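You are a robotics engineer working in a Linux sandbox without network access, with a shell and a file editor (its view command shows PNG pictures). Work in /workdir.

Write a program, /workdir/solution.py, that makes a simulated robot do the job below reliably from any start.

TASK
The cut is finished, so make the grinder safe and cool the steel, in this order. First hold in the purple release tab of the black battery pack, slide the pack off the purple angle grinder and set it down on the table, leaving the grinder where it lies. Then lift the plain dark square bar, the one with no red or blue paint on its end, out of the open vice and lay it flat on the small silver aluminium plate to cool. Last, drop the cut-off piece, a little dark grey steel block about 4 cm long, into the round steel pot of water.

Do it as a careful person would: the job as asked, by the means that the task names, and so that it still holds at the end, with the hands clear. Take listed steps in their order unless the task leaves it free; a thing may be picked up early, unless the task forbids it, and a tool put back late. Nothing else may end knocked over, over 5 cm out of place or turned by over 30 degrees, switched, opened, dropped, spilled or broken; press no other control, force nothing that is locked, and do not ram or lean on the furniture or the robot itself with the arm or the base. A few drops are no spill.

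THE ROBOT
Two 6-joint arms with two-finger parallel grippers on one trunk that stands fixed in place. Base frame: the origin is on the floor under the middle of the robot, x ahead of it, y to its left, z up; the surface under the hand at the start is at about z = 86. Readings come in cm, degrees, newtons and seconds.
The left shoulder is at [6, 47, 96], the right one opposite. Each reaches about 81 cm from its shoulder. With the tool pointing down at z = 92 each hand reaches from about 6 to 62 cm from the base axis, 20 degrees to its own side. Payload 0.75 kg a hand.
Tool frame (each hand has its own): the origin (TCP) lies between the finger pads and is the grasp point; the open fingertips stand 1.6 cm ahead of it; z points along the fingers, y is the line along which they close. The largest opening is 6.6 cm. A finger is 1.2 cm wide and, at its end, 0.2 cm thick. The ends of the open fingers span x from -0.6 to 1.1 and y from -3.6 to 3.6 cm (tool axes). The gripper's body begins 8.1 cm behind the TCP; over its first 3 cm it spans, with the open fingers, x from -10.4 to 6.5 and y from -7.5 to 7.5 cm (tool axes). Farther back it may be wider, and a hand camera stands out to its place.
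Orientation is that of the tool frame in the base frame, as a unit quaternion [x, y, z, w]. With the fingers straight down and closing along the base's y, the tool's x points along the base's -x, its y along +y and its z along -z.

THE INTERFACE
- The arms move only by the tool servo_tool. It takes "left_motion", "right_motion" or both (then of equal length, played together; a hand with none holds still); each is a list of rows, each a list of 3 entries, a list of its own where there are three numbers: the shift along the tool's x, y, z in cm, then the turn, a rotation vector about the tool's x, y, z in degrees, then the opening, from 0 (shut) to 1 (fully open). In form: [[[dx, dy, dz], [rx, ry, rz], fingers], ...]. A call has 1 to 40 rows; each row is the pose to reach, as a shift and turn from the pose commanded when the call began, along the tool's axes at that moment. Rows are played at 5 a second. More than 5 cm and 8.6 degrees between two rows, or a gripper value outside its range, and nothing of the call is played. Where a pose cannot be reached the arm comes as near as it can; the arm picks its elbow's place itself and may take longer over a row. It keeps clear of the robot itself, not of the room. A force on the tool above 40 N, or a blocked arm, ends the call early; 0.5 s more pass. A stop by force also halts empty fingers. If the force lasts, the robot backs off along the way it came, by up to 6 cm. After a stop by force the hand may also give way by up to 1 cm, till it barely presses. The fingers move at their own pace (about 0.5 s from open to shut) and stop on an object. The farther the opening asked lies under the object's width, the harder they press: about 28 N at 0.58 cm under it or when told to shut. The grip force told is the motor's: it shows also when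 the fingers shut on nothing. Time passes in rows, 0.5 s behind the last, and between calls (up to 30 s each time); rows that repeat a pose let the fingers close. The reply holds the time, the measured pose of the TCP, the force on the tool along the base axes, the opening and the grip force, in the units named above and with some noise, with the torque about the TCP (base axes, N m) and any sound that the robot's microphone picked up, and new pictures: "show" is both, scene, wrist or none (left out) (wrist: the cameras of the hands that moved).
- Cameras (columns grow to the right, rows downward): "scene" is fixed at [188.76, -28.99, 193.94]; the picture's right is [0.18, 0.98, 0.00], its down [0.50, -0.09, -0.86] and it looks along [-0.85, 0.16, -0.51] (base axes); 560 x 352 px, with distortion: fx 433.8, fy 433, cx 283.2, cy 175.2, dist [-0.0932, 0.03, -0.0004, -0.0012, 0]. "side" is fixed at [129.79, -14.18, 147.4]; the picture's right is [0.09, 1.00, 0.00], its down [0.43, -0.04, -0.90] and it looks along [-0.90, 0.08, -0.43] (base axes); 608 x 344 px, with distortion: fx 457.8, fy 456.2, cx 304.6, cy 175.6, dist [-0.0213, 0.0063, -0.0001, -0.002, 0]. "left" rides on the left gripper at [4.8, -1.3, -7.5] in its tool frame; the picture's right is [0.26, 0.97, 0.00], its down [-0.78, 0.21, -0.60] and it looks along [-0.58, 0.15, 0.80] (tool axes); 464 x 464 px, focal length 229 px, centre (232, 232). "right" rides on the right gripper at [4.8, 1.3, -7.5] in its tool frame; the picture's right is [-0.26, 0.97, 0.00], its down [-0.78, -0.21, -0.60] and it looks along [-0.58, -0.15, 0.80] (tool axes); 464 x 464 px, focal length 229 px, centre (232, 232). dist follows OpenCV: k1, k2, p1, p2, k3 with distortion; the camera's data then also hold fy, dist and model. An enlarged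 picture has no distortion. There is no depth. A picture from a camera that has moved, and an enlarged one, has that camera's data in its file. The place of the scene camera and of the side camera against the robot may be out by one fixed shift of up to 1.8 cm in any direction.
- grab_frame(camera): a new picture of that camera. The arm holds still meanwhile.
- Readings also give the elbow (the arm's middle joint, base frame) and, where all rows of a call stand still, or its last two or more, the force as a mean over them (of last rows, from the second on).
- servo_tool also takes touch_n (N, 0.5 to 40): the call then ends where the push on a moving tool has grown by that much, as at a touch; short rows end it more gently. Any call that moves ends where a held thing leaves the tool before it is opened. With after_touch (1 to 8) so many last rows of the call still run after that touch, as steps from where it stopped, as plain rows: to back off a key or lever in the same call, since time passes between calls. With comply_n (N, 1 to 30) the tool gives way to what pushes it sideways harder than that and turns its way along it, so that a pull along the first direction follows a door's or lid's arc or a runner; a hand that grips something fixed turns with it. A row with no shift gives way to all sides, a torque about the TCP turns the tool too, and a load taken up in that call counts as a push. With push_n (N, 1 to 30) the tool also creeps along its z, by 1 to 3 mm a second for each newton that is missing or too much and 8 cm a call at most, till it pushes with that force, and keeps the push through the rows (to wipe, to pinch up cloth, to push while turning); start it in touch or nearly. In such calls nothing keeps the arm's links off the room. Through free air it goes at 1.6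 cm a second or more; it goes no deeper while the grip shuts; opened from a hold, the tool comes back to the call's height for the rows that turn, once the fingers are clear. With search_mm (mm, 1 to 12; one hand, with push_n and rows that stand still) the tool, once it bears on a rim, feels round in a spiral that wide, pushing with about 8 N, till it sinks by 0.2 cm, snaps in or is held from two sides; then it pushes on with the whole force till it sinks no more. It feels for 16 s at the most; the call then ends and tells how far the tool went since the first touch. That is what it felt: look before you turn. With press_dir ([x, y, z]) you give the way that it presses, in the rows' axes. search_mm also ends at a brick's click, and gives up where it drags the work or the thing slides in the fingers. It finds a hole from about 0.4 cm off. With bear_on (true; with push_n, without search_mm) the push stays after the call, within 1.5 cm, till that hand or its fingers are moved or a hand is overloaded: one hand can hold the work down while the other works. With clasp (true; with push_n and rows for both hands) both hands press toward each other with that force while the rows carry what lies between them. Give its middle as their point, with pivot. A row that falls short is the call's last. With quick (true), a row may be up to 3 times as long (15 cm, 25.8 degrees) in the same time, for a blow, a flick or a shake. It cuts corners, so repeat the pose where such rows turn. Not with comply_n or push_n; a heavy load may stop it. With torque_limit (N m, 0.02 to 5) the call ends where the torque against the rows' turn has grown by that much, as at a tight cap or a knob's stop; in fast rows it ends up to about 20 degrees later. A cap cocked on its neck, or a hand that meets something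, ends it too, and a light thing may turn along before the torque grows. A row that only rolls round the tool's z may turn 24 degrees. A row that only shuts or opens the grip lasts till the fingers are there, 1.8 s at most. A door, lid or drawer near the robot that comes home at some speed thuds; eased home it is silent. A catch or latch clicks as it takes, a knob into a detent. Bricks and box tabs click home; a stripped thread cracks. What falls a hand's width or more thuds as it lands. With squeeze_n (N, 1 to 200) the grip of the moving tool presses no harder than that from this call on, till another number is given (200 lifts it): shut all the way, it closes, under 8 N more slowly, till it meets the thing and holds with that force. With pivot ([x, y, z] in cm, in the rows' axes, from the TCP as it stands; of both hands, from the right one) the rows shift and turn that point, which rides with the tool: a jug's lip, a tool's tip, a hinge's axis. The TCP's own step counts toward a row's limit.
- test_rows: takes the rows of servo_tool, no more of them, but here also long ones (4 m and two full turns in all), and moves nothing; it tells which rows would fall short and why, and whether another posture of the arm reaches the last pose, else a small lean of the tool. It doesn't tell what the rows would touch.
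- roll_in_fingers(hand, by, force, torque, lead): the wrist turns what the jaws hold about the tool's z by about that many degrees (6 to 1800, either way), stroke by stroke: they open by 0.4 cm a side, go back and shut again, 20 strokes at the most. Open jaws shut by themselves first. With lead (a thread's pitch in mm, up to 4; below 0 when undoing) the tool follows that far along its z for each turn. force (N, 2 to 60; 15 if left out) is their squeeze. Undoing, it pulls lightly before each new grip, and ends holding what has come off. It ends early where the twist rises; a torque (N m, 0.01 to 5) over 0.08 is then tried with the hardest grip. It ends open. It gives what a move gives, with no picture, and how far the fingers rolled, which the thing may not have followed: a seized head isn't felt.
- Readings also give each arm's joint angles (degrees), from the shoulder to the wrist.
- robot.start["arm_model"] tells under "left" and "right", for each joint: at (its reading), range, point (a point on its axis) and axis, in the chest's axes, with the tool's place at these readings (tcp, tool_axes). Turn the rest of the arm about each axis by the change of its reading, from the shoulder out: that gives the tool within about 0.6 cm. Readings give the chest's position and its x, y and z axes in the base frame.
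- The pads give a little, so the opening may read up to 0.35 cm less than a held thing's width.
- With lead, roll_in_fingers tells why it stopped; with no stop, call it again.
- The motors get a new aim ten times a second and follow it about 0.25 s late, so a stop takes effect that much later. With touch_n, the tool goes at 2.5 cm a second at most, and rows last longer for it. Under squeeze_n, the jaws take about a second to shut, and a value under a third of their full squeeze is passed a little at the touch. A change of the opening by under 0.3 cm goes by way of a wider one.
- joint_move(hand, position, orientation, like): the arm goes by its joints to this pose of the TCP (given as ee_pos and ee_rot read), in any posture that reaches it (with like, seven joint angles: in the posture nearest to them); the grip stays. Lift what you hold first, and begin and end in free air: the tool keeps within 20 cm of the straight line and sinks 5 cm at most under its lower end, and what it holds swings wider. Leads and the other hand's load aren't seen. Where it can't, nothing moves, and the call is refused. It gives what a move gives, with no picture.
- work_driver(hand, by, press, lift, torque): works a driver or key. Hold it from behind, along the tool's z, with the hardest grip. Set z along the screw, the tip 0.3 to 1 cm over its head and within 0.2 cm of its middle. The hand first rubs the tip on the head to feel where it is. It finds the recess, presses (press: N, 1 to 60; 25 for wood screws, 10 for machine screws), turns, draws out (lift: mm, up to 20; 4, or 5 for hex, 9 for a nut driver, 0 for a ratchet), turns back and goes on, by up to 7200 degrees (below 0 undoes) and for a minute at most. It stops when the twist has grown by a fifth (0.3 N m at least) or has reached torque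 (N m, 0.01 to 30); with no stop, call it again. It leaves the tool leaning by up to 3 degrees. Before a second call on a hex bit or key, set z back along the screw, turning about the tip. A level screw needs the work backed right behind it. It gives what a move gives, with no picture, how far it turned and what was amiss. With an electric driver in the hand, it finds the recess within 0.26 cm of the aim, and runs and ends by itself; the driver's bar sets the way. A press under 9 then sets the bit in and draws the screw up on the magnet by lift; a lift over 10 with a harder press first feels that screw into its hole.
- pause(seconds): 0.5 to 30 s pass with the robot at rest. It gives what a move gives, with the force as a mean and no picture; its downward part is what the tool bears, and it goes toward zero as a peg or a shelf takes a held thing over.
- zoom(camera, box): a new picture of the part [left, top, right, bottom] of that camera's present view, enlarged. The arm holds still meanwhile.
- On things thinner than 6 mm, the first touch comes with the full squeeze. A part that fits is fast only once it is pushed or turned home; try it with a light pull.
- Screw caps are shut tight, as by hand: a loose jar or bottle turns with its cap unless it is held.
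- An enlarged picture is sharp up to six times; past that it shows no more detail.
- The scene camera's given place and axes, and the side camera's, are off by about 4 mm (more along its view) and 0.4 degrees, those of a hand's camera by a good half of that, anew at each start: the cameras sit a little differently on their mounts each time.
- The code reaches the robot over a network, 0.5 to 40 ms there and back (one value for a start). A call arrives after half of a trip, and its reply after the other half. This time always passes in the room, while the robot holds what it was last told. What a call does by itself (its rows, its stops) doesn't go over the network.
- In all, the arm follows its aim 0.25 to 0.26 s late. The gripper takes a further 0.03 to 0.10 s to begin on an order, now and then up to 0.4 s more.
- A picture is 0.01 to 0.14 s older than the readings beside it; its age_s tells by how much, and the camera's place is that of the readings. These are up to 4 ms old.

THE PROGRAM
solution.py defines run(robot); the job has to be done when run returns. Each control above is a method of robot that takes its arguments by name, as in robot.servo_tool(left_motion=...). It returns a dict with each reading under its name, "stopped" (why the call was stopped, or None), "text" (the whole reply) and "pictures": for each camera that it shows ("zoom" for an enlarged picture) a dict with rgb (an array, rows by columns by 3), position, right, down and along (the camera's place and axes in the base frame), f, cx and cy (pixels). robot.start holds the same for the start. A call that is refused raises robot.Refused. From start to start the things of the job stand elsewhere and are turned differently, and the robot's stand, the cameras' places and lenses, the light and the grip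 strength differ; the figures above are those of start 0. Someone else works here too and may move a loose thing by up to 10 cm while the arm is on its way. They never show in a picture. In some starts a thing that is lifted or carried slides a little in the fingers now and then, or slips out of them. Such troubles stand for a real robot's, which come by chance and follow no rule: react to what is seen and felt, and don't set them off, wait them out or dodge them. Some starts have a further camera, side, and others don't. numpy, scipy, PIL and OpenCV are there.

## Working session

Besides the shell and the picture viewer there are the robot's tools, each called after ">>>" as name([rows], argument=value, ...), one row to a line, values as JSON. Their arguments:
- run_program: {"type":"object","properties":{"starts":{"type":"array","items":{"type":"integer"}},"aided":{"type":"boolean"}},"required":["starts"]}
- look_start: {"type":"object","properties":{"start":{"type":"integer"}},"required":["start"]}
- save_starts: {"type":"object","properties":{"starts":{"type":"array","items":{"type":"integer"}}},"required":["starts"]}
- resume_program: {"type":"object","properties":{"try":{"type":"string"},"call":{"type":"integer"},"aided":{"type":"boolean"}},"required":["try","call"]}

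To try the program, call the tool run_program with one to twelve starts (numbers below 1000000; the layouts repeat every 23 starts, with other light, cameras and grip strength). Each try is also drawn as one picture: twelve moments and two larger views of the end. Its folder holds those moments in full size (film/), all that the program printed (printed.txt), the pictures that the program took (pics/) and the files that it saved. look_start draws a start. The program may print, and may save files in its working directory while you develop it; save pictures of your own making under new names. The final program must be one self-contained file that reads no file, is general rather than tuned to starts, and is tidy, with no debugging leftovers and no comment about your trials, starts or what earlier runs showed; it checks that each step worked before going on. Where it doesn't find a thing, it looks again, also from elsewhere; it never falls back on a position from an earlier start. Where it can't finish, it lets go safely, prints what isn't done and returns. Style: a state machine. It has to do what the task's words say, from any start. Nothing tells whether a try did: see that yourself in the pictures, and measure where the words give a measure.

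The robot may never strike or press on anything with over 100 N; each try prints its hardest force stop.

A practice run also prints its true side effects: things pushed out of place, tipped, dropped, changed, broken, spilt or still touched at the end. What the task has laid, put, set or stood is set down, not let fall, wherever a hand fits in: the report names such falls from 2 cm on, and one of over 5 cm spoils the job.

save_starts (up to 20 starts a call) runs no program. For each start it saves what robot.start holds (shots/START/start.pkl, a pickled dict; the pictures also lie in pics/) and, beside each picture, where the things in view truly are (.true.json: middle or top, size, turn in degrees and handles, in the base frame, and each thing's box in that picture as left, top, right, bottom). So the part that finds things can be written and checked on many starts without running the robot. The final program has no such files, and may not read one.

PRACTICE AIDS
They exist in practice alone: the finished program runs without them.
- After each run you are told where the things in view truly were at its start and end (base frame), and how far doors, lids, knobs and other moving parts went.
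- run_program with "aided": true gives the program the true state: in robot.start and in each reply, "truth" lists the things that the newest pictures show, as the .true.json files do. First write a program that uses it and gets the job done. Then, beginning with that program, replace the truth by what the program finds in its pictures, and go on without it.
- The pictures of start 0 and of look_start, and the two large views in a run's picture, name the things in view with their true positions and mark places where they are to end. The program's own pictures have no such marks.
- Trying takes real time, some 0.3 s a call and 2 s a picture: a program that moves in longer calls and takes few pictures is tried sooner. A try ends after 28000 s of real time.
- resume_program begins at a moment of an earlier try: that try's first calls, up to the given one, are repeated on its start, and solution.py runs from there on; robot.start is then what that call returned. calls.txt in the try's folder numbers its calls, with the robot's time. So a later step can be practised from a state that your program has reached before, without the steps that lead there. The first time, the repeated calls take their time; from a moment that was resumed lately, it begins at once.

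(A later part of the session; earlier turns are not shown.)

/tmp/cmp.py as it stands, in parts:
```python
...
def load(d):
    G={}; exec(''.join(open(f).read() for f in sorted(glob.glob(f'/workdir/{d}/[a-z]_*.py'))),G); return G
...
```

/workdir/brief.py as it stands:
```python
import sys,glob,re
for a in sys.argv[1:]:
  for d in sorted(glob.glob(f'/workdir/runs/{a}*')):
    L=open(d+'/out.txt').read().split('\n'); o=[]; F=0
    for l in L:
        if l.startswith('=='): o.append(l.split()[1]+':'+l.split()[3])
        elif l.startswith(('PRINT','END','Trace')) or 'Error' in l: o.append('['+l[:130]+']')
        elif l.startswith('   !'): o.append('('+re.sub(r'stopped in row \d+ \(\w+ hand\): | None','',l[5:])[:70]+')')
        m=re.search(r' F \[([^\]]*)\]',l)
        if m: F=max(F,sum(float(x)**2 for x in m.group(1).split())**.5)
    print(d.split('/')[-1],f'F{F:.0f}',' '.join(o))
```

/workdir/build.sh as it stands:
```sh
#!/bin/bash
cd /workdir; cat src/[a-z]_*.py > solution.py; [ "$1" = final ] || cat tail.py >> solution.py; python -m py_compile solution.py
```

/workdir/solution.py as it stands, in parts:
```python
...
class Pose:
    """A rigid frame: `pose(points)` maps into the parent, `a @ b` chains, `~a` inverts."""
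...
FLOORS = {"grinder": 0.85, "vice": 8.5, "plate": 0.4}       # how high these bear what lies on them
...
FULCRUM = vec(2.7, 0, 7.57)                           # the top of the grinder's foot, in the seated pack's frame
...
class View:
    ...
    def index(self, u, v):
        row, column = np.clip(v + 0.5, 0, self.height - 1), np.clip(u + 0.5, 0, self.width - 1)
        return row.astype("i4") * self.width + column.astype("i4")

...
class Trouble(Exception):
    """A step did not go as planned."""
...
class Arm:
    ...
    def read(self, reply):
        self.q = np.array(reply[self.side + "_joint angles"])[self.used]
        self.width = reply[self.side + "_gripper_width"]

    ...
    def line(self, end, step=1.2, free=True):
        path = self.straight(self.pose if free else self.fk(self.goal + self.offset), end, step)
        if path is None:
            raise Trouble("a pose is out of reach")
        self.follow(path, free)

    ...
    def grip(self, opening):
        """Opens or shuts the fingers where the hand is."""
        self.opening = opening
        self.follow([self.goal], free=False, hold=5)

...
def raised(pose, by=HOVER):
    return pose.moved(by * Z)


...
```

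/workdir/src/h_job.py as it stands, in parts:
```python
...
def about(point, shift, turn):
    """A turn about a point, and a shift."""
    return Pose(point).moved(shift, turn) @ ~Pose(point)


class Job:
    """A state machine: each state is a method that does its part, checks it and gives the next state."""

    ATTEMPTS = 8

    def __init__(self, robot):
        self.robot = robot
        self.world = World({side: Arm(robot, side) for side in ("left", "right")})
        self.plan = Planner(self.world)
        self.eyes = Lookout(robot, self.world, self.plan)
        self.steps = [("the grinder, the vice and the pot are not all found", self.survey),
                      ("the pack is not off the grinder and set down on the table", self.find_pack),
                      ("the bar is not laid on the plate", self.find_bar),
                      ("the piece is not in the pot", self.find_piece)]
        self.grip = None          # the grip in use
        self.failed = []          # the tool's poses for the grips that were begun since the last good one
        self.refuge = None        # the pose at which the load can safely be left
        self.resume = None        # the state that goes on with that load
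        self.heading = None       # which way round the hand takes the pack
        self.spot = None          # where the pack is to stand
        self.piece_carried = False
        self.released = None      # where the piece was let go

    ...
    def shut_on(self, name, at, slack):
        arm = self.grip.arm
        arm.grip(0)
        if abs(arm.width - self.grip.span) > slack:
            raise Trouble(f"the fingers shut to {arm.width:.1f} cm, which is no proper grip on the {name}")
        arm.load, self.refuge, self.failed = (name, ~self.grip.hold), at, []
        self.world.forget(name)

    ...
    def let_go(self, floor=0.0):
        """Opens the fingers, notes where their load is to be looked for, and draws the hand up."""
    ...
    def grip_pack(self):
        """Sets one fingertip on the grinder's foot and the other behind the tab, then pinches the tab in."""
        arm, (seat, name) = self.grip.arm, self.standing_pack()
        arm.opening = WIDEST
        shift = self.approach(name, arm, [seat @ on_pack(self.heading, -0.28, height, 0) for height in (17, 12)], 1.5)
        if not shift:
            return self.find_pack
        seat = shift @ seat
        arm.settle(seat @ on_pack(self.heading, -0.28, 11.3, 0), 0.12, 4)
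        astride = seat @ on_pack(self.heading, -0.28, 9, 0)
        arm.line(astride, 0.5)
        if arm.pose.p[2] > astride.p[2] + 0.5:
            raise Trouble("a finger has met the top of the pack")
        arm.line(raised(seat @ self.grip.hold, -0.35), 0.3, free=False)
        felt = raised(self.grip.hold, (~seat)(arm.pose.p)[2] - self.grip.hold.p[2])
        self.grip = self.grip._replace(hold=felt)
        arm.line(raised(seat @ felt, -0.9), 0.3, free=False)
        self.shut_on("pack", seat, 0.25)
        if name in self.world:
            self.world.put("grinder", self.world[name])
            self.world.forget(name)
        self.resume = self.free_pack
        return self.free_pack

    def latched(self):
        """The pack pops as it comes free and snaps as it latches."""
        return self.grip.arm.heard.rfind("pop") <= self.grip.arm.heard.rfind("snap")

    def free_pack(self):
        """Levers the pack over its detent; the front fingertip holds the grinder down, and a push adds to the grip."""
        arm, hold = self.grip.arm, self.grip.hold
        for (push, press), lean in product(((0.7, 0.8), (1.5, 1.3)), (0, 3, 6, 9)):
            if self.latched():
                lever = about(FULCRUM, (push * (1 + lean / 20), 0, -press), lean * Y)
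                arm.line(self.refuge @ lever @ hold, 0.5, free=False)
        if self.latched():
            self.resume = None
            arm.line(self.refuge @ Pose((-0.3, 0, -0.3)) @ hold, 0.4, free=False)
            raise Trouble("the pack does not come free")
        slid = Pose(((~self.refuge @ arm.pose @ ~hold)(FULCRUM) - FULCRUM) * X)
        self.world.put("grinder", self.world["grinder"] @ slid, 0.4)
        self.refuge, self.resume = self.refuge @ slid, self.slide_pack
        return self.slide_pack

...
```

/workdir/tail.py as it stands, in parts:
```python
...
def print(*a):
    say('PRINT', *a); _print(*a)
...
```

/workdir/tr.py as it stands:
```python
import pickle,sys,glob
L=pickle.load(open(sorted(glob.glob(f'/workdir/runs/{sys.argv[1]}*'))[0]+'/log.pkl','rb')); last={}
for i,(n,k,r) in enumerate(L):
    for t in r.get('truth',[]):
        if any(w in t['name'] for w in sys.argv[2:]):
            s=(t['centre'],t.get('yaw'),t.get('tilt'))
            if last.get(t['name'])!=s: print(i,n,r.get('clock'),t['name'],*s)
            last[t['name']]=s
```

>>> run_program(starts=[220,2,16,221], aided=true)

```text
start 220: the program ran to its end; ended at 360 s after 201 calls; force stops 0; side effects: none; picture: runs/056_start220/film.png
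truly, at the start (base frame, cm): angle grinder middle [52.4, -24.7, 90.8], turned 0.0 degrees; square steel bar middle [47.6, 2.5, 95.1], turned 90.0 degrees; aluminium coupon middle [58.5, 34.2, 86.2], turned 68.0 degrees; steel sample middle [36.0, 9.5, 86.6], turned 161.0 degrees; quench pot middle [33.0, 0.0, 92.5], turned 90.0 degrees; battery release tab middle [35.5, -20.5, 96.2], turned to -0.0 degrees (shut 0.0, open 14.0); battery pack middle [38.3, -20.5, 92.1], turned 0.0 degrees; vice jaw middle [54.0, 0.0, 92.5], slid to 3.0 (shut 0.0, open 3.2)
truly, at the end (base frame, cm): angle grinder middle [54.1, -25.1, 90.8], turned 0.0 degrees; square steel bar middle [58.7, 34.0, 87.0], turned 97.0 degrees; aluminium coupon middle [58.6, 34.1, 86.2], turned 68.0 degrees; steel sample middle [32.3, 0.7, 87.0], turned 118.0 degrees; quench pot middle [33.0, 0.0, 92.5], turned 90.0 degrees; battery release tab middle [33.1, -32.1, 95.3], turned to -0.0 degrees (shut 0.0, open 14.0); battery pack middle [35.8, -32.3, 91.2], turned -3.0 degrees; ear defenders middle [40.0, 70.0, 90.1], turned 90.0 degrees
truly, parts that move: battery release tab turns from 0 (shut) to 14 (open) degrees: -0 at the start, -0 to 14 on the way, -0 at the end; vice jaw slides from 0 (shut) to 32 (open) mm: 30 at the start, 30 to 30 on the way, 30 at the end; grinder switch slides from 0 (shut) to 12 (open) mm: 0 at the start, 0 to 0 on the way, 0 at the end; cut-off disc turns from 0 (shut) to 360 (open) degrees: 0 at the start, 0 to 0 on the way, 0 at the end; vice screw handle turns from 0 (shut) to 2880 (open) degrees: 2700 at the start, 2700 to 2700 on the way, 2700 at the end
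slide_pack: the pack still hangs on the grinder
free_pack: the pack does not come free

start 2: the program ran to its end; ended at 273 s after 138 calls; force stops 0; side effects: none; picture: runs/056_start2/film.png
truly, at the start (base frame, cm): angle grinder middle [52.4, -29.7, 90.8], turned 0.0 degrees; square steel bar middle [47.6, -2.5, 95.1], turned 90.0 degrees; aluminium coupon middle [42.8, 28.5, 86.2], turned -66.0 degrees; steel sample middle [39.0, 14.8, 86.6], turned 155.0 degrees; quench pot middle [33.0, -5.0, 92.5], turned 90.0 degrees; battery release tab middle [35.5, -25.5, 96.2], turned to -0.0 degrees (shut 0.0, open 14.0); battery pack middle [38.3, -25.5, 92.1], turned 0.0 degrees; vice jaw middle [54.0, -5.0, 92.5], slid to 3.0 (shut 0.0, open 3.2)
truly, at the end (base frame, cm): angle grinder middle [54.1, -29.5, 90.8], turned 0.0 degrees; square steel bar middle [43.2, 28.0, 87.0], turned 117.0 degrees; aluminium coupon middle [42.8, 28.1, 86.2], turned -64.0 degrees; steel sample middle [33.3, -5.5, 87.0], turned 126.0 degrees; quench pot middle [33.0, -5.0, 92.5], turned 90.0 degrees; battery release tab middle [36.8, -38.4, 95.3], turned to -0.0 degrees (shut 0.0, open 14.0); battery pack middle [39.6, -38.4, 91.2], turned 1.0 degrees; ear defenders middle [40.0, 65.0, 90.1], turned 90.0 degrees
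truly, parts that move: battery release tab turns from 0 (shut) to 14 (open) degrees: -0 at the start, -0 to 14 on the way, -0 at the end; vice jaw slides from 0 (shut) to 32 (open) mm: 30 at the start, 30 to 30 on the way, 30 at the end; grinder switch slides from 0 (shut) to 12 (open) mm: 0 at the start, 0 to 0 on the way, 0 at the end; cut-off disc turns from 0 (shut) to 360 (open) degrees: 0 at the start, 0 to 0 on the way, -0 at the end; vice screw handle turns from 0 (shut) to 2880 (open) degrees: 2700 at the start, 2700 to 2700 on the way, 2700 at the end

start 16: the program ran to its end; ended at 275 s after 144 calls; force stops 0; side effects: none; picture: runs/056_start16/film.png
truly, at the start (base frame, cm): angle grinder middle [52.4, -19.7, 90.8], turned 0.0 degrees; square steel bar middle [47.6, 7.5, 95.1], turned 90.0 degrees; aluminium coupon middle [45.1, 37.1, 86.2], turned -103.0 degrees; steel sample middle [29.2, 22.2, 86.6], turned -120.0 degrees; quench pot middle [33.0, 5.0, 92.5], turned 90.0 degrees; battery release tab middle [35.5, -15.5, 96.2], turned to -0.0 degrees (shut 0.0, open 14.0); battery pack middle [38.3, -15.5, 92.1], turned 0.0 degrees; vice jaw middle [54.0, 5.0, 92.5], slid to 3.0 (shut 0.0, open 3.2); grinder switch middle [54.6, -18.9, 89.6], slid to 0.0 (shut 0.0, open 1.2); cut-off disc middle [65.4, -15.5, 94.3], turned to 0.0 degrees (shut 0.0, open 360.0)
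truly, at the end (base frame, cm): angle grinder middle [52.8, -19.6, 90.8], turned 0.0 degrees; square steel bar middle [45.2, 37.0, 87.0], turned 108.0 degrees; aluminium coupon middle [44.7, 36.8, 86.2], turned -102.0 degrees; steel sample middle [34.1, 4.7, 87.0], turned -99.0 degrees; quench pot middle [33.0, 5.0, 92.5], turned 90.0 degrees; battery release tab middle [34.0, -27.1, 95.3], turned to -0.0 degrees (shut 0.0, open 14.0); battery pack middle [36.8, -27.0, 91.2], turned 1.0 degrees; ear defenders middle [40.0, 75.0, 90.1], turned 90.0 degrees
truly, parts that move: battery release tab turns from 0 (shut) to 14 (open) degrees: -0 at the start, -0 to 14 on the way, -0 at the end; vice jaw slides from 0 (shut) to 32 (open) mm: 30 at the start, 30 to 30 on the way, 30 at the end; grinder switch slides from 0 (shut) to 12 (open) mm: 0 at the start, 0 to 0 on the way, 0 at the end; cut-off disc turns from 0 (shut) to 360 (open) degrees: 0 at the start, 0 to 0 on the way, -0 at the end; vice screw handle turns from 0 (shut) to 2880 (open) degrees: 2700 at the start, 2700 to 2700 on the way, 2700 at the end

start 221: the program ran to its end; ended at 235 s after 113 calls; force stops 0; side effects: none; picture: runs/056_start221/film.png
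truly, at the start (base frame, cm): angle grinder middle [52.4, -24.7, 90.8], turned 0.0 degrees; square steel bar middle [47.6, 2.5, 95.1], turned 90.0 degrees; aluminium coupon middle [49.0, 19.1, 86.2], turned -37.0 degrees; steel sample middle [30.0, 9.9, 86.6], turned -120.0 degrees; quench pot middle [33.0, 0.0, 92.5], turned 90.0 degrees; battery release tab middle [35.5, -20.5, 96.2], turned to -0.0 degrees (shut 0.0, open 14.0); battery pack middle [38.3, -20.5, 92.1], turned 0.0 degrees; grinder switch middle [54.6, -23.9, 89.6], slid to 0.0 (shut 0.0, open 1.2); ear defenders middle [40.0, 70.0, 90.1], turned 90.0 degrees; vice jaw middle [54.0, 0.0, 92.5], slid to 3.0 (shut 0.0, open 3.2); cut-off disc middle [65.4, -20.5, 94.3], turned to 0.0 degrees (shut 0.0, open 360.0)
truly, at the end (base frame, cm): angle grinder middle [52.8, -24.6, 90.8], turned 0.0 degrees; square steel bar middle [49.4, 18.9, 87.0], turned 143.0 degrees; aluminium coupon middle [49.3, 19.0, 86.2], turned -37.0 degrees; steel sample middle [34.3, -2.0, 87.0], turned 133.0 degrees; quench pot middle [33.0, 0.0, 92.5], turned 90.0 degrees; battery pack middle [28.2, -22.9, 88.6], turned -175.0 degrees; ear defenders middle [40.0, 70.0, 90.1], turned 90.0 degrees
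truly, parts that move: battery release tab turns from 0 (shut) to 14 (open) degrees: -0 at the start, -0 to 14 on the way, -0 at the end; grinder switch slides from 0 (shut) to 12 (open) mm: 0 at the start, 0 to 0 on the way, 0 at the end; vice jaw slides from 0 (shut) to 32 (open) mm: 30 at the start, 30 to 30 on the way, 30 at the end; cut-off disc turns from 0 (shut) to 360 (open) degrees: 0 at the start, 0 to 0 on the way, -0 at the end; vice screw handle turns from 0 (shut) to 2880 (open) degrees: 2700 at the start, 2700 to 2700 on the way, 2700 at the end
slide_pack: stopped in row 12 (right hand): the held thing left the tool; the commanded pose is now the measured one
```

```bash
cd /workdir && python brief.py 056; for s in 220 221 2; do echo "#### $s"; awk '/== grip_pack/{p=1} /== (set_pack|find_bar)/{p=0} p' runs/056_start$s/out.txt | grep -v "firm\|view" | cut -c1-170 | head -60; done
```

```text
056_start16 F28 survey:0 find_pack:4 plan_pack:6 grip_pack:12 (24 click) free_pack:24 (27 pop) slide_pack:27 set_pack:32 check_pack:42 find_bar:44 grip_bar:48 lay_bar:63 check_bar:81 find_piece:83 grip_piece:110 drop_piece:118 check_piece:132 finish:142 [END t 472]
056_start2 F30 survey:0 find_pack:4 plan_pack:6 grip_pack:16 (26 click) free_pack:26 (34 pop) slide_pack:34 set_pack:39 check_pack:49 find_bar:51 grip_bar:53 lay_bar:72 check_bar:91 find_piece:99 grip_piece:99 drop_piece:110 check_piece:123 finish:136 [END t 457]
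056_start220 F30 survey:0 find_pack:4 plan_pack:6 grip_pack:17 (27 click) free_pack:27 (31 pop) slide_pack:31 (32 snap) [PRINT slide_pack: the pack still hangs on the grinder] recover:35 find_pack:41 check_pack:41 plan_pack:49 grip_pack:49 (58 click) free_pack:58 [PRINT free_pack: the pack does not come free] recover:67 find_pack:75 check_pack:75 plan_pack:77 grip_pack:77 (88 click) free_pack:88 (96 pop) slide_pack:96 set_pack:101 check_pack:110 find_bar:112 grip_bar:116 lay_bar:134 check_bar:152 find_piece:154 grip_piece:156 find_piece:162 grip_piece:164 drop_piece:175 check_piece:189 finish:199 [END t 627]
056_start221 F27 survey:0 find_pack:4 plan_pack:6 grip_pack:14 (23 click) free_pack:23 (26 pop) slide_pack:26 (31 the held thing left the tool; the commanded pose is now the measure) [PRINT slide_pack: stopped in row 12 (right hand): the held thing left the tool; the commanded pose is now the measured one] recover:31 find_pack:32 check_pack:32 find_bar:36 grip_bar:38 lay_bar:57 check_bar:75 find_piece:77 grip_piece:77 drop_piece:86 check_piece:100 finish:111 [END t 418]
#### 220
== grip_pack call 17 t 90
   go right [ 37.94 -20.37 105.45] z [ 0.  0. -1.] q [ 42.  11.  77.  -6.  92. -53.] err [ 0.09 -0.1  -0.12]
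      line 20 [ 37.9  -20.35 100.45] err [ 0.23 -0.02  0.09] [-0.21 -0.4   0.43] F [3.7 2.8 8.2] w 6.61
      line 22 [ 37.92 -20.32  99.75] err [ 0.    0.   -0.23] [-0.11  0.19  0.47] F [3.  1.8 6.5] w 6.61
      line 23 [ 37.92 -20.32  99.75] err [ 0.01 -0.03 -0.08] [-0.06 -0.03 -0.01] F [-0.7 -1.1 -9.4] w 6.61
      line 24 [ 37.92 -20.32  97.45] err [-0.08  0.08 -0.13] [-0.12  0.05 -0.41] F [2.8 1.4 7.1] w 6.61
      line 25 [ 38.22 -20.32  96.03] err [-0.05  0.09  0.75] [ 0.35 -0.64 -0.44] F [-15.4 -10.6   6.3] w 6.49
      line 26 [ 38.22 -20.32  95.88] err [-0.03  0.1   0.85] [ 0.41 -0.72 -0.46] F [ 3.5  4.8 23.6] w 6.39
   ! 27 None click
      grip 0 5.40
== free_pack call 27 t 118
      line 28 [ 38.92 -20.32  95.98] err [-0.31  0.21  0.81] [ 0.18 -0.46  0.04] F [-23.  -12.5   6.2] w 5.42
      line 29 [ 39.15 -20.33  96.12] err [-0.37  0.3   0.73] [-0.16 -0.53 -0.12] F [-21.7 -13.1   4.9] w 5.51
      line 30 [ 39.39 -20.33  96.25] err [-0.46  0.36  0.76] [ 0.16 -0.6  -0.08] F [-23.3 -11.6   5. ] w 5.60
   ! 31 None pop
      line 31 [ 39.64 -20.33  96.37] err [-0.35  0.36  0.88] [ 0.5  -0.53 -0.07] F [-19.6 -10.5   6.2] w 5.65
== slide_pack call 31 t 130
   ! 32 None snap
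      line 32 [ 38.92 -20.32  99.78] err [ 0.16 -0.21 -1.62] [-1.48  1.21  0.65] F [23.5 15.6 -9. ] w 5.41
   held [('battery ', [38.9, -20.8, 92.8], 1)]
PRINT slide_pack: the pack still hangs on the grinder
== recover call 35 t 142
   held [('battery ', [38.9, -20.8, 92.8], 1)]
      line 36 [ 38.92 -20.32  97.78] err [ 0.01 -0.05 -0.23] [-0.36 -0.18 -0.22] F [22.1 16.2 -8.9] w 5.41
      line 37 [ 38.92 -20.37  97.21] err [-0.04 -0.03  0.23] [ 0.29 -0.41 -0.07] F [15.4 10.7 -1.9] w 5.41
      line 38 [ 38.92 -20.37  96.86] err [-0.03 -0.03  0.62] [ 0.46 -0.65 -0.09] F [13.8  9.6  9.7] w 5.39
      grip 6.60 6.60
   let go
== find_pack call 41 t 161
== check_pack call 41 t 161
   go right [ 47.29 -29.52 103.85] z [ 0.17  0.3  -0.94] q [ 19.   7.  88.   8.  71. -49.] err [-0.19 -0.06  0.17]
   leads grinder 0.60[0.21 0.08 0.  ] 0.37[ 11.28  13.02 -81.29] 0.35[  5.28  10.47 -52.26]
   sees grinder True 0.66 [0.1  0.01 0.1 ]
== plan_pack call 49 t 185
== grip_pack call 49 t 185
   go right [ 38.61 -20.56 105.45] z [ 0.  0. -1.] q [ 41.  12.  75.  -6.  92. -52.] err [0.12 0.07 0.  ]
      line 52 [ 38.6  -20.56 100.45] err [-0.02  0.06  0.03] [ 0.02 -0.03 -0.19] F [2.5 3.1 7.4] w 6.60
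      line 54 [ 38.58 -20.53  99.75] err [-0.01  0.07  0.02] [ 0.34 -0.08  0.21] F [2.8 3.2 6.5] w 6.60
      line 55 [ 38.58 -20.53  97.45] err [ 0.06 -0.05 -0.04] [-0.09 -0.17 -0.11] F [3.2 1.8 6.6] w 6.60
      line 56 [ 38.89 -20.54  96.03] err [ 0.08 -0.03  0.6 ] [ 0.41 -0.46 -0.2 ] F [-14.9 -10.9   2. ] w 6.53
      line 57 [ 38.89 -20.54  95.73] err [ 0.11 -0.01  0.89] [ 0.81 -0.67 -0.28] F [-3.5 -2.7 16.5] w 6.47
   ! 58 None click
      grip 0 5.45
== free_pack call 58 t 228
      line 59 [ 39.59 -20.56  95.83] err [-0.31  0.22  0.78] [ 0.38 -0.29  0.45] F [-21.5 -12.2   5.2] w 5.44
      line 60 [ 39.81 -20.57  95.97] err [-0.33  0.29  0.74] [ 0.57 -0.88  0.39] F [-22.6 -12.2   3.3] w 5.48
      line 61 [ 40.04 -20.57  96.1 ] err [-0.45  0.41  0.72] [ 0.42 -0.67  0.53] F [-23.1 -11.4   2.9] w 5.60
      line 62 [ 40.28 -20.58  96.22] err [-0.41  0.53  0.83] [ 0.57 -0.43  0.51] F [-24.5 -10.7   4.8] w 5.73
      line 63 [ 40.39 -20.58  95.33] err [-0.69  0.52  1.56] [ 1.41 -0.25  0.61] F [ 2.6  7.5 16. ] w 5.38
      line 64 [ 40.73 -20.59  95.47] err [-0.54  0.8   1.24] [ 1.2  -0.55  0.76] F [-25.6  -9.9   7.4] w 5.49
      line 65 [ 41.08 -20.6   95.6 ] err [-0.68  0.85  1.28] [ 1.23 -0.73  0.81] F [-25.   -9.    8.5] w 5.58
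      line 66 [ 41.44 -20.61  95.72] err [-0.57  0.86  1.31] [ 1.   -0.85  0.69] F [-25.8  -9.6   6.7] w 5.71
      line 67 [ 38.59 -20.53  96.33] err [ 0.73 -0.14  0.32] [ 0.6  -1.18  0.84] F [24.6 13.8  4.3] w 5.43
PRINT free_pack: the pack does not come free
== recover call 67 t 257
   held [('battery ', [39.1, -20.9, 92.1], 0)]
      line 68 [ 38.89 -20.54  97.63] err [ 0.25 -0.16 -0.18] [ 0.07 -0.44  0.83] F [ -5.8  -8.3 -20.6] w 5.37
      line 69 [ 39.13 -20.7   97.1 ] err [-0.08  0.03  0.09] [-0.03 -0.   -0.14] F [-0.7 -2.3 -7.4] w 5.42
      line 70 [ 39.13 -20.7   96.75] err [-0.25  0.13 -0.05] [-0.27  0.46 -0.08] F [ 0.2 -2.2  6.3] w 5.42
      line 71 [ 39.13 -20.7   96.4 ] err [-0.22  0.15  0.3 ] [-0.21  0.37 -0.09] F [ 6.5  3.5 15.3] w 5.45
#### 221
== grip_pack call 14 t 81
   go right [ 37.73 -20.37 105.45] z [ 0.  0. -1.] q [ 39.  10.  78.   2.  91. -49.] err [ 0.13 -0.23 -0.17]
      line 17 [ 37.67 -20.41 100.45] err [0.24 0.06 0.02] [-0.01 -0.07  0.06] F [4.9 2.6 5.2] w 6.60
      line 19 [ 37.67 -20.42  99.75] err [ 0.02 -0.    0.02] [-0.02  0.18 -0.4 ] F [15.3 11.6  4.1] w 6.60
      line 20 [ 37.67 -20.42  97.45] err [-0.07  0.03 -0.24] [-0.19 -0.22  0.09] F [3.3 2.5 6.8] w 6.60
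      line 21 [ 37.97 -20.42  96.03] err [-0.1   0.05  0.38] [ 0.17 -0.54  0.07] F [-16.   -9.3   2.1] w 6.52
      line 22 [ 37.97 -20.42  95.52] err [-0.06  0.07  0.81] [ 0.66 -0.9  -0.25] F [ 3.5  3.2 23.4] w 6.45
   ! 23 None click
      grip 0 5.41
== free_pack call 23 t 104
      line 24 [ 38.67 -20.42  95.62] err [-0.42  0.25  0.67] [ 0.32 -0.7   0.16] F [-23.6 -10.8   6.5] w 5.41
      line 25 [ 38.88 -20.42  95.75] err [-0.39  0.3   0.7 ] [ 0.47 -0.26  0.16] F [-19.   -9.2   5.6] w 5.49
   ! 26 None pop
      line 26 [ 39.1  -20.42  95.89] err [-0.49  0.31  0.71] [ 0.35 -0.26  0.07] F [-21.  -11.7   5.2] w 5.49
== slide_pack call 26 t 114
      line 27 [ 38.4  -20.42  99.42] err [-0.07  0.15 -0.94] [-0.6   0.61  0.23] F [19.2 14.8 -2.8] w 5.49
   held [('battery ', [38.6, -20.4, 94.1], 1)]
   ! 31 stopped in row 12 (right hand): the held thing left the tool; the commanded pose is now the measured one None
PRINT slide_pack: stopped in row 12 (right hand): the held thing left the tool; the commanded pose is now the measured one
== recover call 31 t 132
      grip 6.60 6.56
   let go
== find_pack call 32 t 133
== check_pack call 32 t 133
   go right [ 38.4  -23.86 106.28] z [ 0.  0. -1.] q [ 35.   6.  80.   2.  91. -54.] err [-0.21 -0.2   0.96]
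   leads pack 0.75[  5.05  -0.26 171.61] 0.61[-5.31  0.4  -8.39] 0.34[  1.53   6.94 -96.35]
   sees pack True 0.83 [  5.    -0.22 171.84]
#### 2
== grip_pack call 16 t 87
   go right [ 38.06 -25.35 105.45] z [ 0.  0. -1.] q [ 34.   5.  84.  -1.  91. -56.] err [0.19 0.04 0.05]
      line 19 [ 38.04 -25.41 100.45] err [ 0.04 -0.07 -0.1 ] [-0.09 -0.13 -0.1 ] F [-0.2  1.2  5.2] w 6.60
      line 21 [ 38.07 -25.39  99.75] err [ 0.01 -0.06 -0.16] [-0.13 -0.11  0.01] F [-1.  -0.4  5. ] w 6.60
      line 22 [ 38.07 -25.39  99.75] err [ 0.05  0.   -0.03] [-0.16  0.11 -0.01] F [-13.2  -8.8  -5.4] w 6.60
      line 23 [ 38.07 -25.39  97.45] err [-0.03 -0.05 -0.18] [-0.05  0.3  -0.05] F [1.9 1.5 6.2] w 6.60
      line 24 [ 38.37 -25.39  96.03] err [0.05 0.15 0.47] [ 0.42 -0.52  0.06] F [-6.7 -2.7  6.5] w 6.55
      line 25 [ 38.37 -25.39  95.6 ] err [0.09 0.09 0.84] [ 0.67 -0.95 -0.09] F [ 6.8  5.3 22.7] w 6.44
   ! 26 None click
      grip 0 5.42
== free_pack call 26 t 116
      line 27 [ 39.07 -25.39  95.7 ] err [-0.34  0.26  0.68] [ 0.39 -0.08 -0.06] F [-21.9  -8.6   4.7] w 5.42
      line 28 [ 39.29 -25.39  95.84] err [-0.35  0.36  0.7 ] [ 0.55 -0.61 -0.17] F [-22.5  -7.9   5.2] w 5.53
      line 29 [ 39.51 -25.39  95.97] err [-0.22  0.38  0.72] [ 0.74 -0.35  0.25] F [-16.   -5.5   6.1] w 5.60
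      line 30 [ 39.74 -25.39  96.09] err [-0.35  0.43  0.76] [ 0.6  -0.32  0.22] F [-21.3  -7.1   5.5] w 5.75
      line 31 [ 39.87 -25.39  95.2 ] err [-0.68  0.42  1.37] [ 1.12 -0.17  0.12] F [ 0.8  4.8 17.8] w 5.46
      line 32 [ 40.21 -25.39  95.34] err [-0.37  0.57  1.18] [ 0.81 -0.78  0.27] F [-25.5  -8.1   9.3] w 5.50
      line 33 [ 40.55 -25.39  95.47] err [-0.37  0.68  1.14] [ 1.02 -1.01  0.16] F [-24.9  -6.7   9.5] w 5.60
   ! 34 None pop
      line 34 [ 40.9  -25.39  95.59] err [-0.37  0.65  1.23] [ 1.02 -0.49 -0.03] F [-20.4  -5.5  10.8] w 5.59
== slide_pack call 34 t 139
      line 35 [ 40.19 -25.39  99.5 ] err [ 0.03  0.12 -0.95] [-0.37  1.24  0.08] F [19.9 10.8 -4.2] w 5.47
   held [('battery ', [40.0, -25.4, 93.8], 2)]
      line 39 [ 40.19 -25.39 106.  ] err [ 0.02 -0.08  0.16] [-0.34 -0.4   0.14] F [  1.4   1.1 -13.8] w 5.47
```

```bash
cd /workdir && python tr.py 056_start221 "battery pack" "angle"; python tr.py 056_start220 "battery pack" "angle"
```

```text
0 start 0.0 angle grinder [52.4, -24.7, 90.8] 0.0 0
0 start 0.0 battery pack [38.3, -20.5, 92.1] 0.0 0
24 servo_tool 52.3 angle grinder [52.6, -24.6, 90.8] 0.0 0
24 servo_tool 52.3 battery pack [38.5, -20.4, 92.1] 0.0 0
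25 servo_tool 53.8 angle grinder [52.8, -24.6, 90.8] 0.0 0
25 servo_tool 53.8 battery pack [38.6, -20.3, 92.2] 0.0 1
26 servo_tool 55.4 battery pack [38.6, -20.3, 92.3] 0.0 4
27 servo_tool 58.3 battery pack [38.6, -20.4, 94.1] -1.0 1
31 servo_tool 63.0 battery pack [28.2, -22.9, 88.6] -175.0 90
0 start 0.0 angle grinder [52.4, -24.7, 90.8] 0.0 0
0 start 0.0 battery pack [38.3, -20.5, 92.1] 0.0 0
28 servo_tool 61.4 angle grinder [52.6, -24.6, 90.8] 0.0 0
28 servo_tool 61.4 battery pack [38.5, -20.4, 92.1] 0.0 0
29 servo_tool 63.0 angle grinder [52.7, -24.6, 90.8] 0.0 0
29 servo_tool 63.0 battery pack [38.6, -20.3, 92.1] 0.0 0
30 servo_tool 64.5 angle grinder [52.8, -24.6, 90.8] -1.0 0
30 servo_tool 64.5 battery pack [38.7, -20.2, 92.2] -1.0 0
31 servo_tool 66.0 angle grinder [52.9, -24.5, 90.8] -1.0 0
31 servo_tool 66.0 battery pack [38.8, -20.2, 92.2] -1.0 2
32 servo_tool 69.3 angle grinder [53.1, -24.8, 91.1] 1.0 1
32 servo_tool 69.3 battery pack [38.9, -20.8, 92.8] 1.0 1
36 servo_tool 72.5 angle grinder [52.9, -24.8, 90.9] 0.0 0
36 servo_tool 72.5 battery pack [38.8, -20.7, 92.3] 0.0 0
37 servo_tool 73.6 angle grinder [52.9, -24.8, 90.8] 0.0 0
37 servo_tool 73.6 battery pack [38.8, -20.7, 92.1] 0.0 0
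59 servo_tool 110.2 angle grinder [53.1, -24.7, 90.8] 0.0 0
59 servo_tool 110.2 battery pack [39.0, -20.5, 92.1] 0.0 0
60 servo_tool 111.7 angle grinder [53.2, -24.7, 90.8] 0.0 0
60 servo_tool 111.7 battery pack [39.1, -20.4, 92.1] 0.0 0
61 servo_tool 113.2 angle grinder [53.3, -24.6, 90.8] 0.0 0
61 servo_tool 113.2 battery pack [39.2, -20.3, 92.2] 0.0 0
62 servo_tool 114.8 angle grinder [53.5, -24.5, 90.8] -1.0 0
62 servo_tool 114.8 battery pack [39.4, -20.1, 92.1] -1.0 0
64 servo_tool 118.8 angle grinder [53.9, -24.4, 90.8] -1.0 0
64 servo_tool 118.8 battery pack [39.9, -20.0, 92.1] -1.0 0
65 servo_tool 120.3 angle grinder [54.0, -24.4, 90.8] -1.0 0
65 servo_tool 120.3 battery pack [40.0, -19.9, 92.1] -1.0 0
66 servo_tool 121.8 angle grinder [54.4, -24.4, 90.8] -1.0 0
66 servo_tool 121.8 battery pack [40.4, -19.9, 92.1] -1.0 0
67 servo_tool 124.8 angle grinder [53.2, -25.1, 90.8] 0.0 0
67 servo_tool 124.8 battery pack [39.1, -20.9, 92.1] 0.0 0
68 servo_tool 126.3 angle grinder [52.9, -25.1, 91.2] 0.0 2
68 servo_tool 126.3 battery pack [38.8, -20.9, 92.9] 0.0 2
69 servo_tool 127.4 angle grinder [52.8, -25.1, 91.0] 0.0 1
69 servo_tool 127.4 battery pack [38.8, -20.9, 92.6] 0.0 1
70 servo_tool 128.6 angle grinder [52.8, -25.1, 90.8] 0.0 0
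70 servo_tool 128.6 battery pack [38.7, -20.8, 92.1] 0.0 0
89 servo_tool 155.1 angle grinder [52.9, -25.0, 90.8] -1.0 0
89 servo_tool 155.1 battery pack [38.9, -20.7, 92.1] -1.0 0
90 servo_tool 156.6 angle grinder [53.1, -24.9, 90.8] -1.0 0
90 servo_tool 156.6 battery pack [39.0, -20.5, 92.2] -1.0 0
91 servo_tool 158.2 angle grinder [53.2, -24.9, 90.8] -1.0 0
91 servo_tool 158.2 battery pack [39.2, -20.4, 92.2] -1.0 0
92 servo_tool 159.7 angle grinder [53.3, -24.9, 90.8] -1.0 0
92 servo_tool 159.7 battery pack [39.2, -20.4, 92.1] -1.0 0
93 servo_tool 162.2 angle grinder [53.4, -24.8, 90.8] -1.0 0
93 servo_tool 162.2 battery pack [39.4, -20.3, 92.1] -1.0 0
94 servo_tool 163.7 angle grinder [53.6, -24.8, 90.8] -2.0 0
94 servo_tool 163.7 battery pack [39.6, -20.2, 92.1] -2.0 0
95 servo_tool 165.3 angle grinder [54.0, -24.8, 90.8] -2.0 0
95 servo_tool 165.3 battery pack [40.0, -20.1, 92.1] -2.0 0
96 servo_tool 166.8 angle grinder [54.1, -24.8, 90.8] -2.0 0
96 servo_tool 166.8 battery pack [40.1, -20.1, 92.2] -2.0 4
97 servo_tool 170.1 angle grinder [54.1, -25.0, 90.8] -1.0 0
97 servo_tool 170.1 battery pack [40.1, -20.8, 93.8] -2.0 1
101 servo_tool 175.5 angle grinder [54.1, -25.1, 90.8] 0.0 0
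101 servo_tool 175.5 battery pack [40.1, -20.8, 101.1] -3.0 1
102 servo_tool 178.6 battery pack [35.9, -32.4, 101.4] -4.0 1
103 servo_tool 180.9 battery pack [35.9, -32.3, 94.2] -4.0 1
104 servo_tool 182.9 battery pack [35.9, -32.3, 91.7] -3.0 1
105 servo_tool 184.0 battery pack [35.9, -32.3, 91.3] -3.0 1
107 servo_tool 186.2 battery pack [36.0, -32.3, 91.3] -3.0 2
109 servo_tool 189.3 battery pack [35.9, -32.3, 91.3] -3.0 1
110 servo_tool 191.6 battery pack [35.8, -32.3, 91.2] -3.0 0
```

```bash
cd /workdir && python - <<'E'
import pickle,numpy as np
L=pickle.load(open('runs/056_start221/log.pkl','rb'))
for i in range(22,33):
    n,k,r=L[i]
    if n=='servo_tool': print(i,len(k['right_motion']),r['clock'],r['right_ee_pos'],r['right_contact_force'],r['right_wrist_torque'],r['right_gripper_width'],r['right_grip_force'])
print(L[31][2]['text'][:900])
E
grep -l "left the tool" runs/*/printed.txt | head -40; grep -h "pack.*left the tool" runs/*/printed.txt | wc -l; grep "pack: " runs/0[34]*/printed.txt | cut -c1-150
```

```text
22 4 49.0 [38.15, -20.16, 96.64] [3.5, 3.2, 23.4] [-0.66, -0.23, -0.08] 6.45 0.1
23 6 51.0 [38.26, -20.13, 96.62] [2.6, 1.3, 21.7] [-0.46, 0.08, 0.08] 5.41 32.9
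24 4 52.3 [38.53, -20.03, 96.57] [-23.6, -10.8, 6.5] [0.17, -1.46, -0.26] 5.41 32.8
25 5 53.8 [38.76, -19.92, 96.75] [-19.0, -9.2, 5.6] [-0.01, -1.37, -0.3] 5.49 32.6
26 5 55.4 [38.89, -19.89, 96.88] [-21.0, -11.7, 5.2] [-0.14, -0.65, -0.15] 5.49 32.5
27 12 58.3 [38.54, -20.1, 98.67] [19.2, 14.8, -2.8] [0.05, 0.35, 0.09] 5.49 32.4
31 15 63.0 [38.44, -20.17, 105.21] [6.8, 5.5, 6.7] [-0.09, 0.24, 0.03] 0.0 23.3
32 6 64.8 [38.46, -20.19, 105.03] [7.6, 5.4, 3.0] [0.06, 0.02, -0.01] 6.56 0.0
clock: 63.0
left_ee_pos: [29.99, 46.95, 117.14]
left_ee_rot: [0.0, 1.0, 0.0, -0.004]
left_contact_force: [0.0, 0.3, -0.1]
left_wrist_torque: [0.03, -0.01, -0.05]
left_gripper_width: 6.59
left_grip_force: 0.1
left_joint angles: [0.1, -18.5, 0.0, 87.4, 0.0, 111.5, 0.1]
left_elbow: [2.26, 47.25, 126.21]
right_ee_pos: [38.44, -20.17, 105.21]
right_ee_rot: [-0.693, 0.718, 0.064, -0.029]
right_contact_force: [6.8, 5.5, 6.7]
right_wrist_torque: [-0.09, 0.24, 0.03]
right_gripper_width: 0.0
right_grip_force: 23.3
right_joint angles: [36.3, 15.2, 0.0, 71.8, 6.9, 97.4, -51.1]
right_elbow: [16.64, -38.97, 123.51]
right joints allow a turn about the tool's z of: [220.0, -120.0]
chest position: [-0.02, -0.0, 96.01]
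chest axes: [[1.0, 0.0, 0.0], [0.0, 1.0, 0.0], [0.0, 0.0, 1.0]]
stopped in row 12 (right hand): the held thing left the tool; the commanded pose is now the measured one
runs/011_start0/printed.txt
runs/018_start1/printed.txt
runs/025_start44/printed.txt
runs/027_start44/printed.txt
runs/030_start44/printed.txt
runs/031_start49/printed.txt
runs/038_start2/printed.txt
runs/041_start100/printed.txt
runs/041_start102/printed.txt
runs/041_start111/printed.txt
runs/045_start219/printed.txt
runs/046_start218/printed.txt
runs/056_start221/printed.txt
6
runs/031_start57/printed.txt:free_pack: the pack does not come free
runs/035_start15/printed.txt:free_pack: the pack does not come free
runs/038_start12/printed.txt:set_pack: dev drop
runs/038_start14/printed.txt:set_pack: dev drop
runs/038_start16/printed.txt:free_pack: the pack does not come free
runs/038_start16/printed.txt:set_pack: dev drop
runs/038_start2/printed.txt:slide_pack: stopped in row 16 (right hand): the held thing left the tool; the commanded pose is now the measured one
runs/038_start2/printed.txt:set_pack: dev drop
runs/038_start20/printed.txt:set_pack: dev drop
runs/038_start3/printed.txt:set_pack: dev drop
runs/038_start3/printed.txt:check_pack: the pack is nowhere to be seen
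runs/039_start0/printed.txt:set_pack: dev drop
runs/039_start2/printed.txt:slide_pack: the pack still hangs on the grinder
runs/039_start2/printed.txt:set_pack: dev drop
runs/039_start26/printed.txt:set_pack: dev drop
runs/039_start3/printed.txt:set_pack: dev drop
runs/040_start0/printed.txt:set_pack: dev drop
runs/040_start2/printed.txt:free_pack: the pack does not come free
runs/040_start2/printed.txt:set_pack: dev drop
runs/041_start100/printed.txt:set_pack: stopped in row 9 (right hand): the held thing left the tool; the commanded pose is now the measured one
runs/047_start220/printed.txt:free_pack: the pack does not come free
runs/047_start220/printed.txt:free_pack: the pack does not come free
runs/047_start220/printed.txt:free_pack: the pack does not come free
runs/047_start220/printed.txt:free_pack: the pack does not come free
runs/047_start220/printed.txt:free_pack: the pack does not come free
runs/047_start220/printed.txt:free_pack: the pack does not come free
runs/047_start220/printed.txt:free_pack: the pack does not come free
runs/047_start220/printed.txt:free_pack: the pack does not come free
runs/048_start220/printed.txt:free_pack: the pack does not come free
runs/048_start220/printed.txt:free_pack: the pack does not come free
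runs/048_start220/printed.txt:free_pack: the pack does not come free
runs/048_start220/printed.txt:free_pack: the pack does not come free
runs/048_start220/printed.txt:free_pack: the pack does not come free
runs/048_start220/printed.txt:free_pack: the pack does not come free
runs/048_start220/printed.txt:free_pack: the pack does not come free
runs/048_start220/printed.txt:free_pack: the pack does not come free
```

View /workdir/runs/056_start221/film.png

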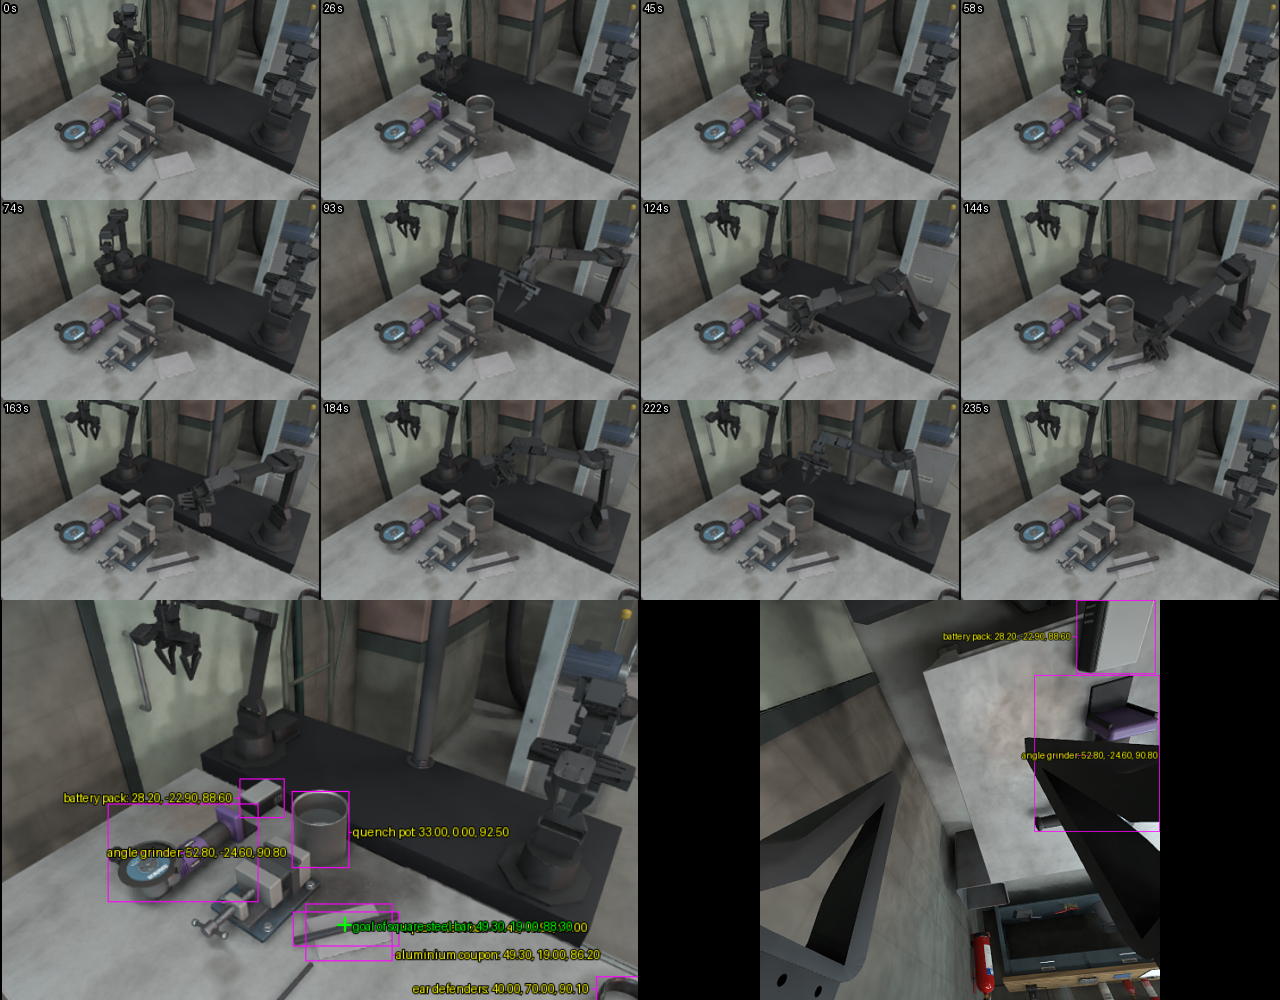

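```bash
cd /workdir && python - <<'E'
def sub(f,a,b):
    s=open(f).read(); assert s.count(a)==1,(f,a,s.count(a)); open(f,'w').write(s.replace(a,b))
h='src/h_job.py'
s=open(h).read()
a=s.index("        arm, hold = self.grip.arm, self.grip.hold\n        for (push, press)"); b=s.index("        slid = Pose(")
s=s[:a]+'''        arm, hold = self.grip.arm, self.grip.hold
        for lean in range(0, 13, 3):
            if self.latched():
                push = self.press * (0.8 + lean / 10)
                arm.line(self.refuge @ about(FULCRUM, (push, 0, -self.press), lean * Y) @ hold, 0.5, free=False)
        if self.latched():
            self.press = self.FIRM
            arm.line(self.refuge @ Pose((-0.4, 0, -0.3)) @ hold, 0.4, free=False)
            self.let_go(FLOORS["grinder"])
            raise Trouble("the pack does not come free")
'''+s[b:]
open(h,'w').write(s)
sub(h,'''    ATTEMPTS = 8
''','''    ATTEMPTS = 8
    GENTLE, FIRM = 0.7, 1.5       # how far past the grinder's foot the hand is told to go as it levers the pack
''')
sub(h,'''        self.spot = None          # where the pack is to stand
''','''        self.spot = None          # where the pack is to stand
        self.press = self.GENTLE
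''')
sub(h,'''        arm.line(raised(seat @ felt, -0.9), 0.3, free=False)''','''        arm.line(raised(seat @ felt, -min(self.press, 1)), 0.3, free=False)''')
sub(h,'''        arm = self.grip.arm
        arm.line(raised(self.refuge @ self.grip.hold, 3), 0.3)
''','''        """Lifts first and leans back after, as that would latch the pack again while it is on its seat."""
        arm = self.grip.arm
        arm.line(raised(arm.pose, 1.8), 0.3)
        arm.line(raised(self.refuge @ self.grip.hold, 3), 0.3)
''')
E
./build.sh && cat >> solution.py <<'E'
def _stop(s): return None
_stop.__name__='find_bar'; Job.find_bar=_stop
E
echo ok
```

```text
ok
```

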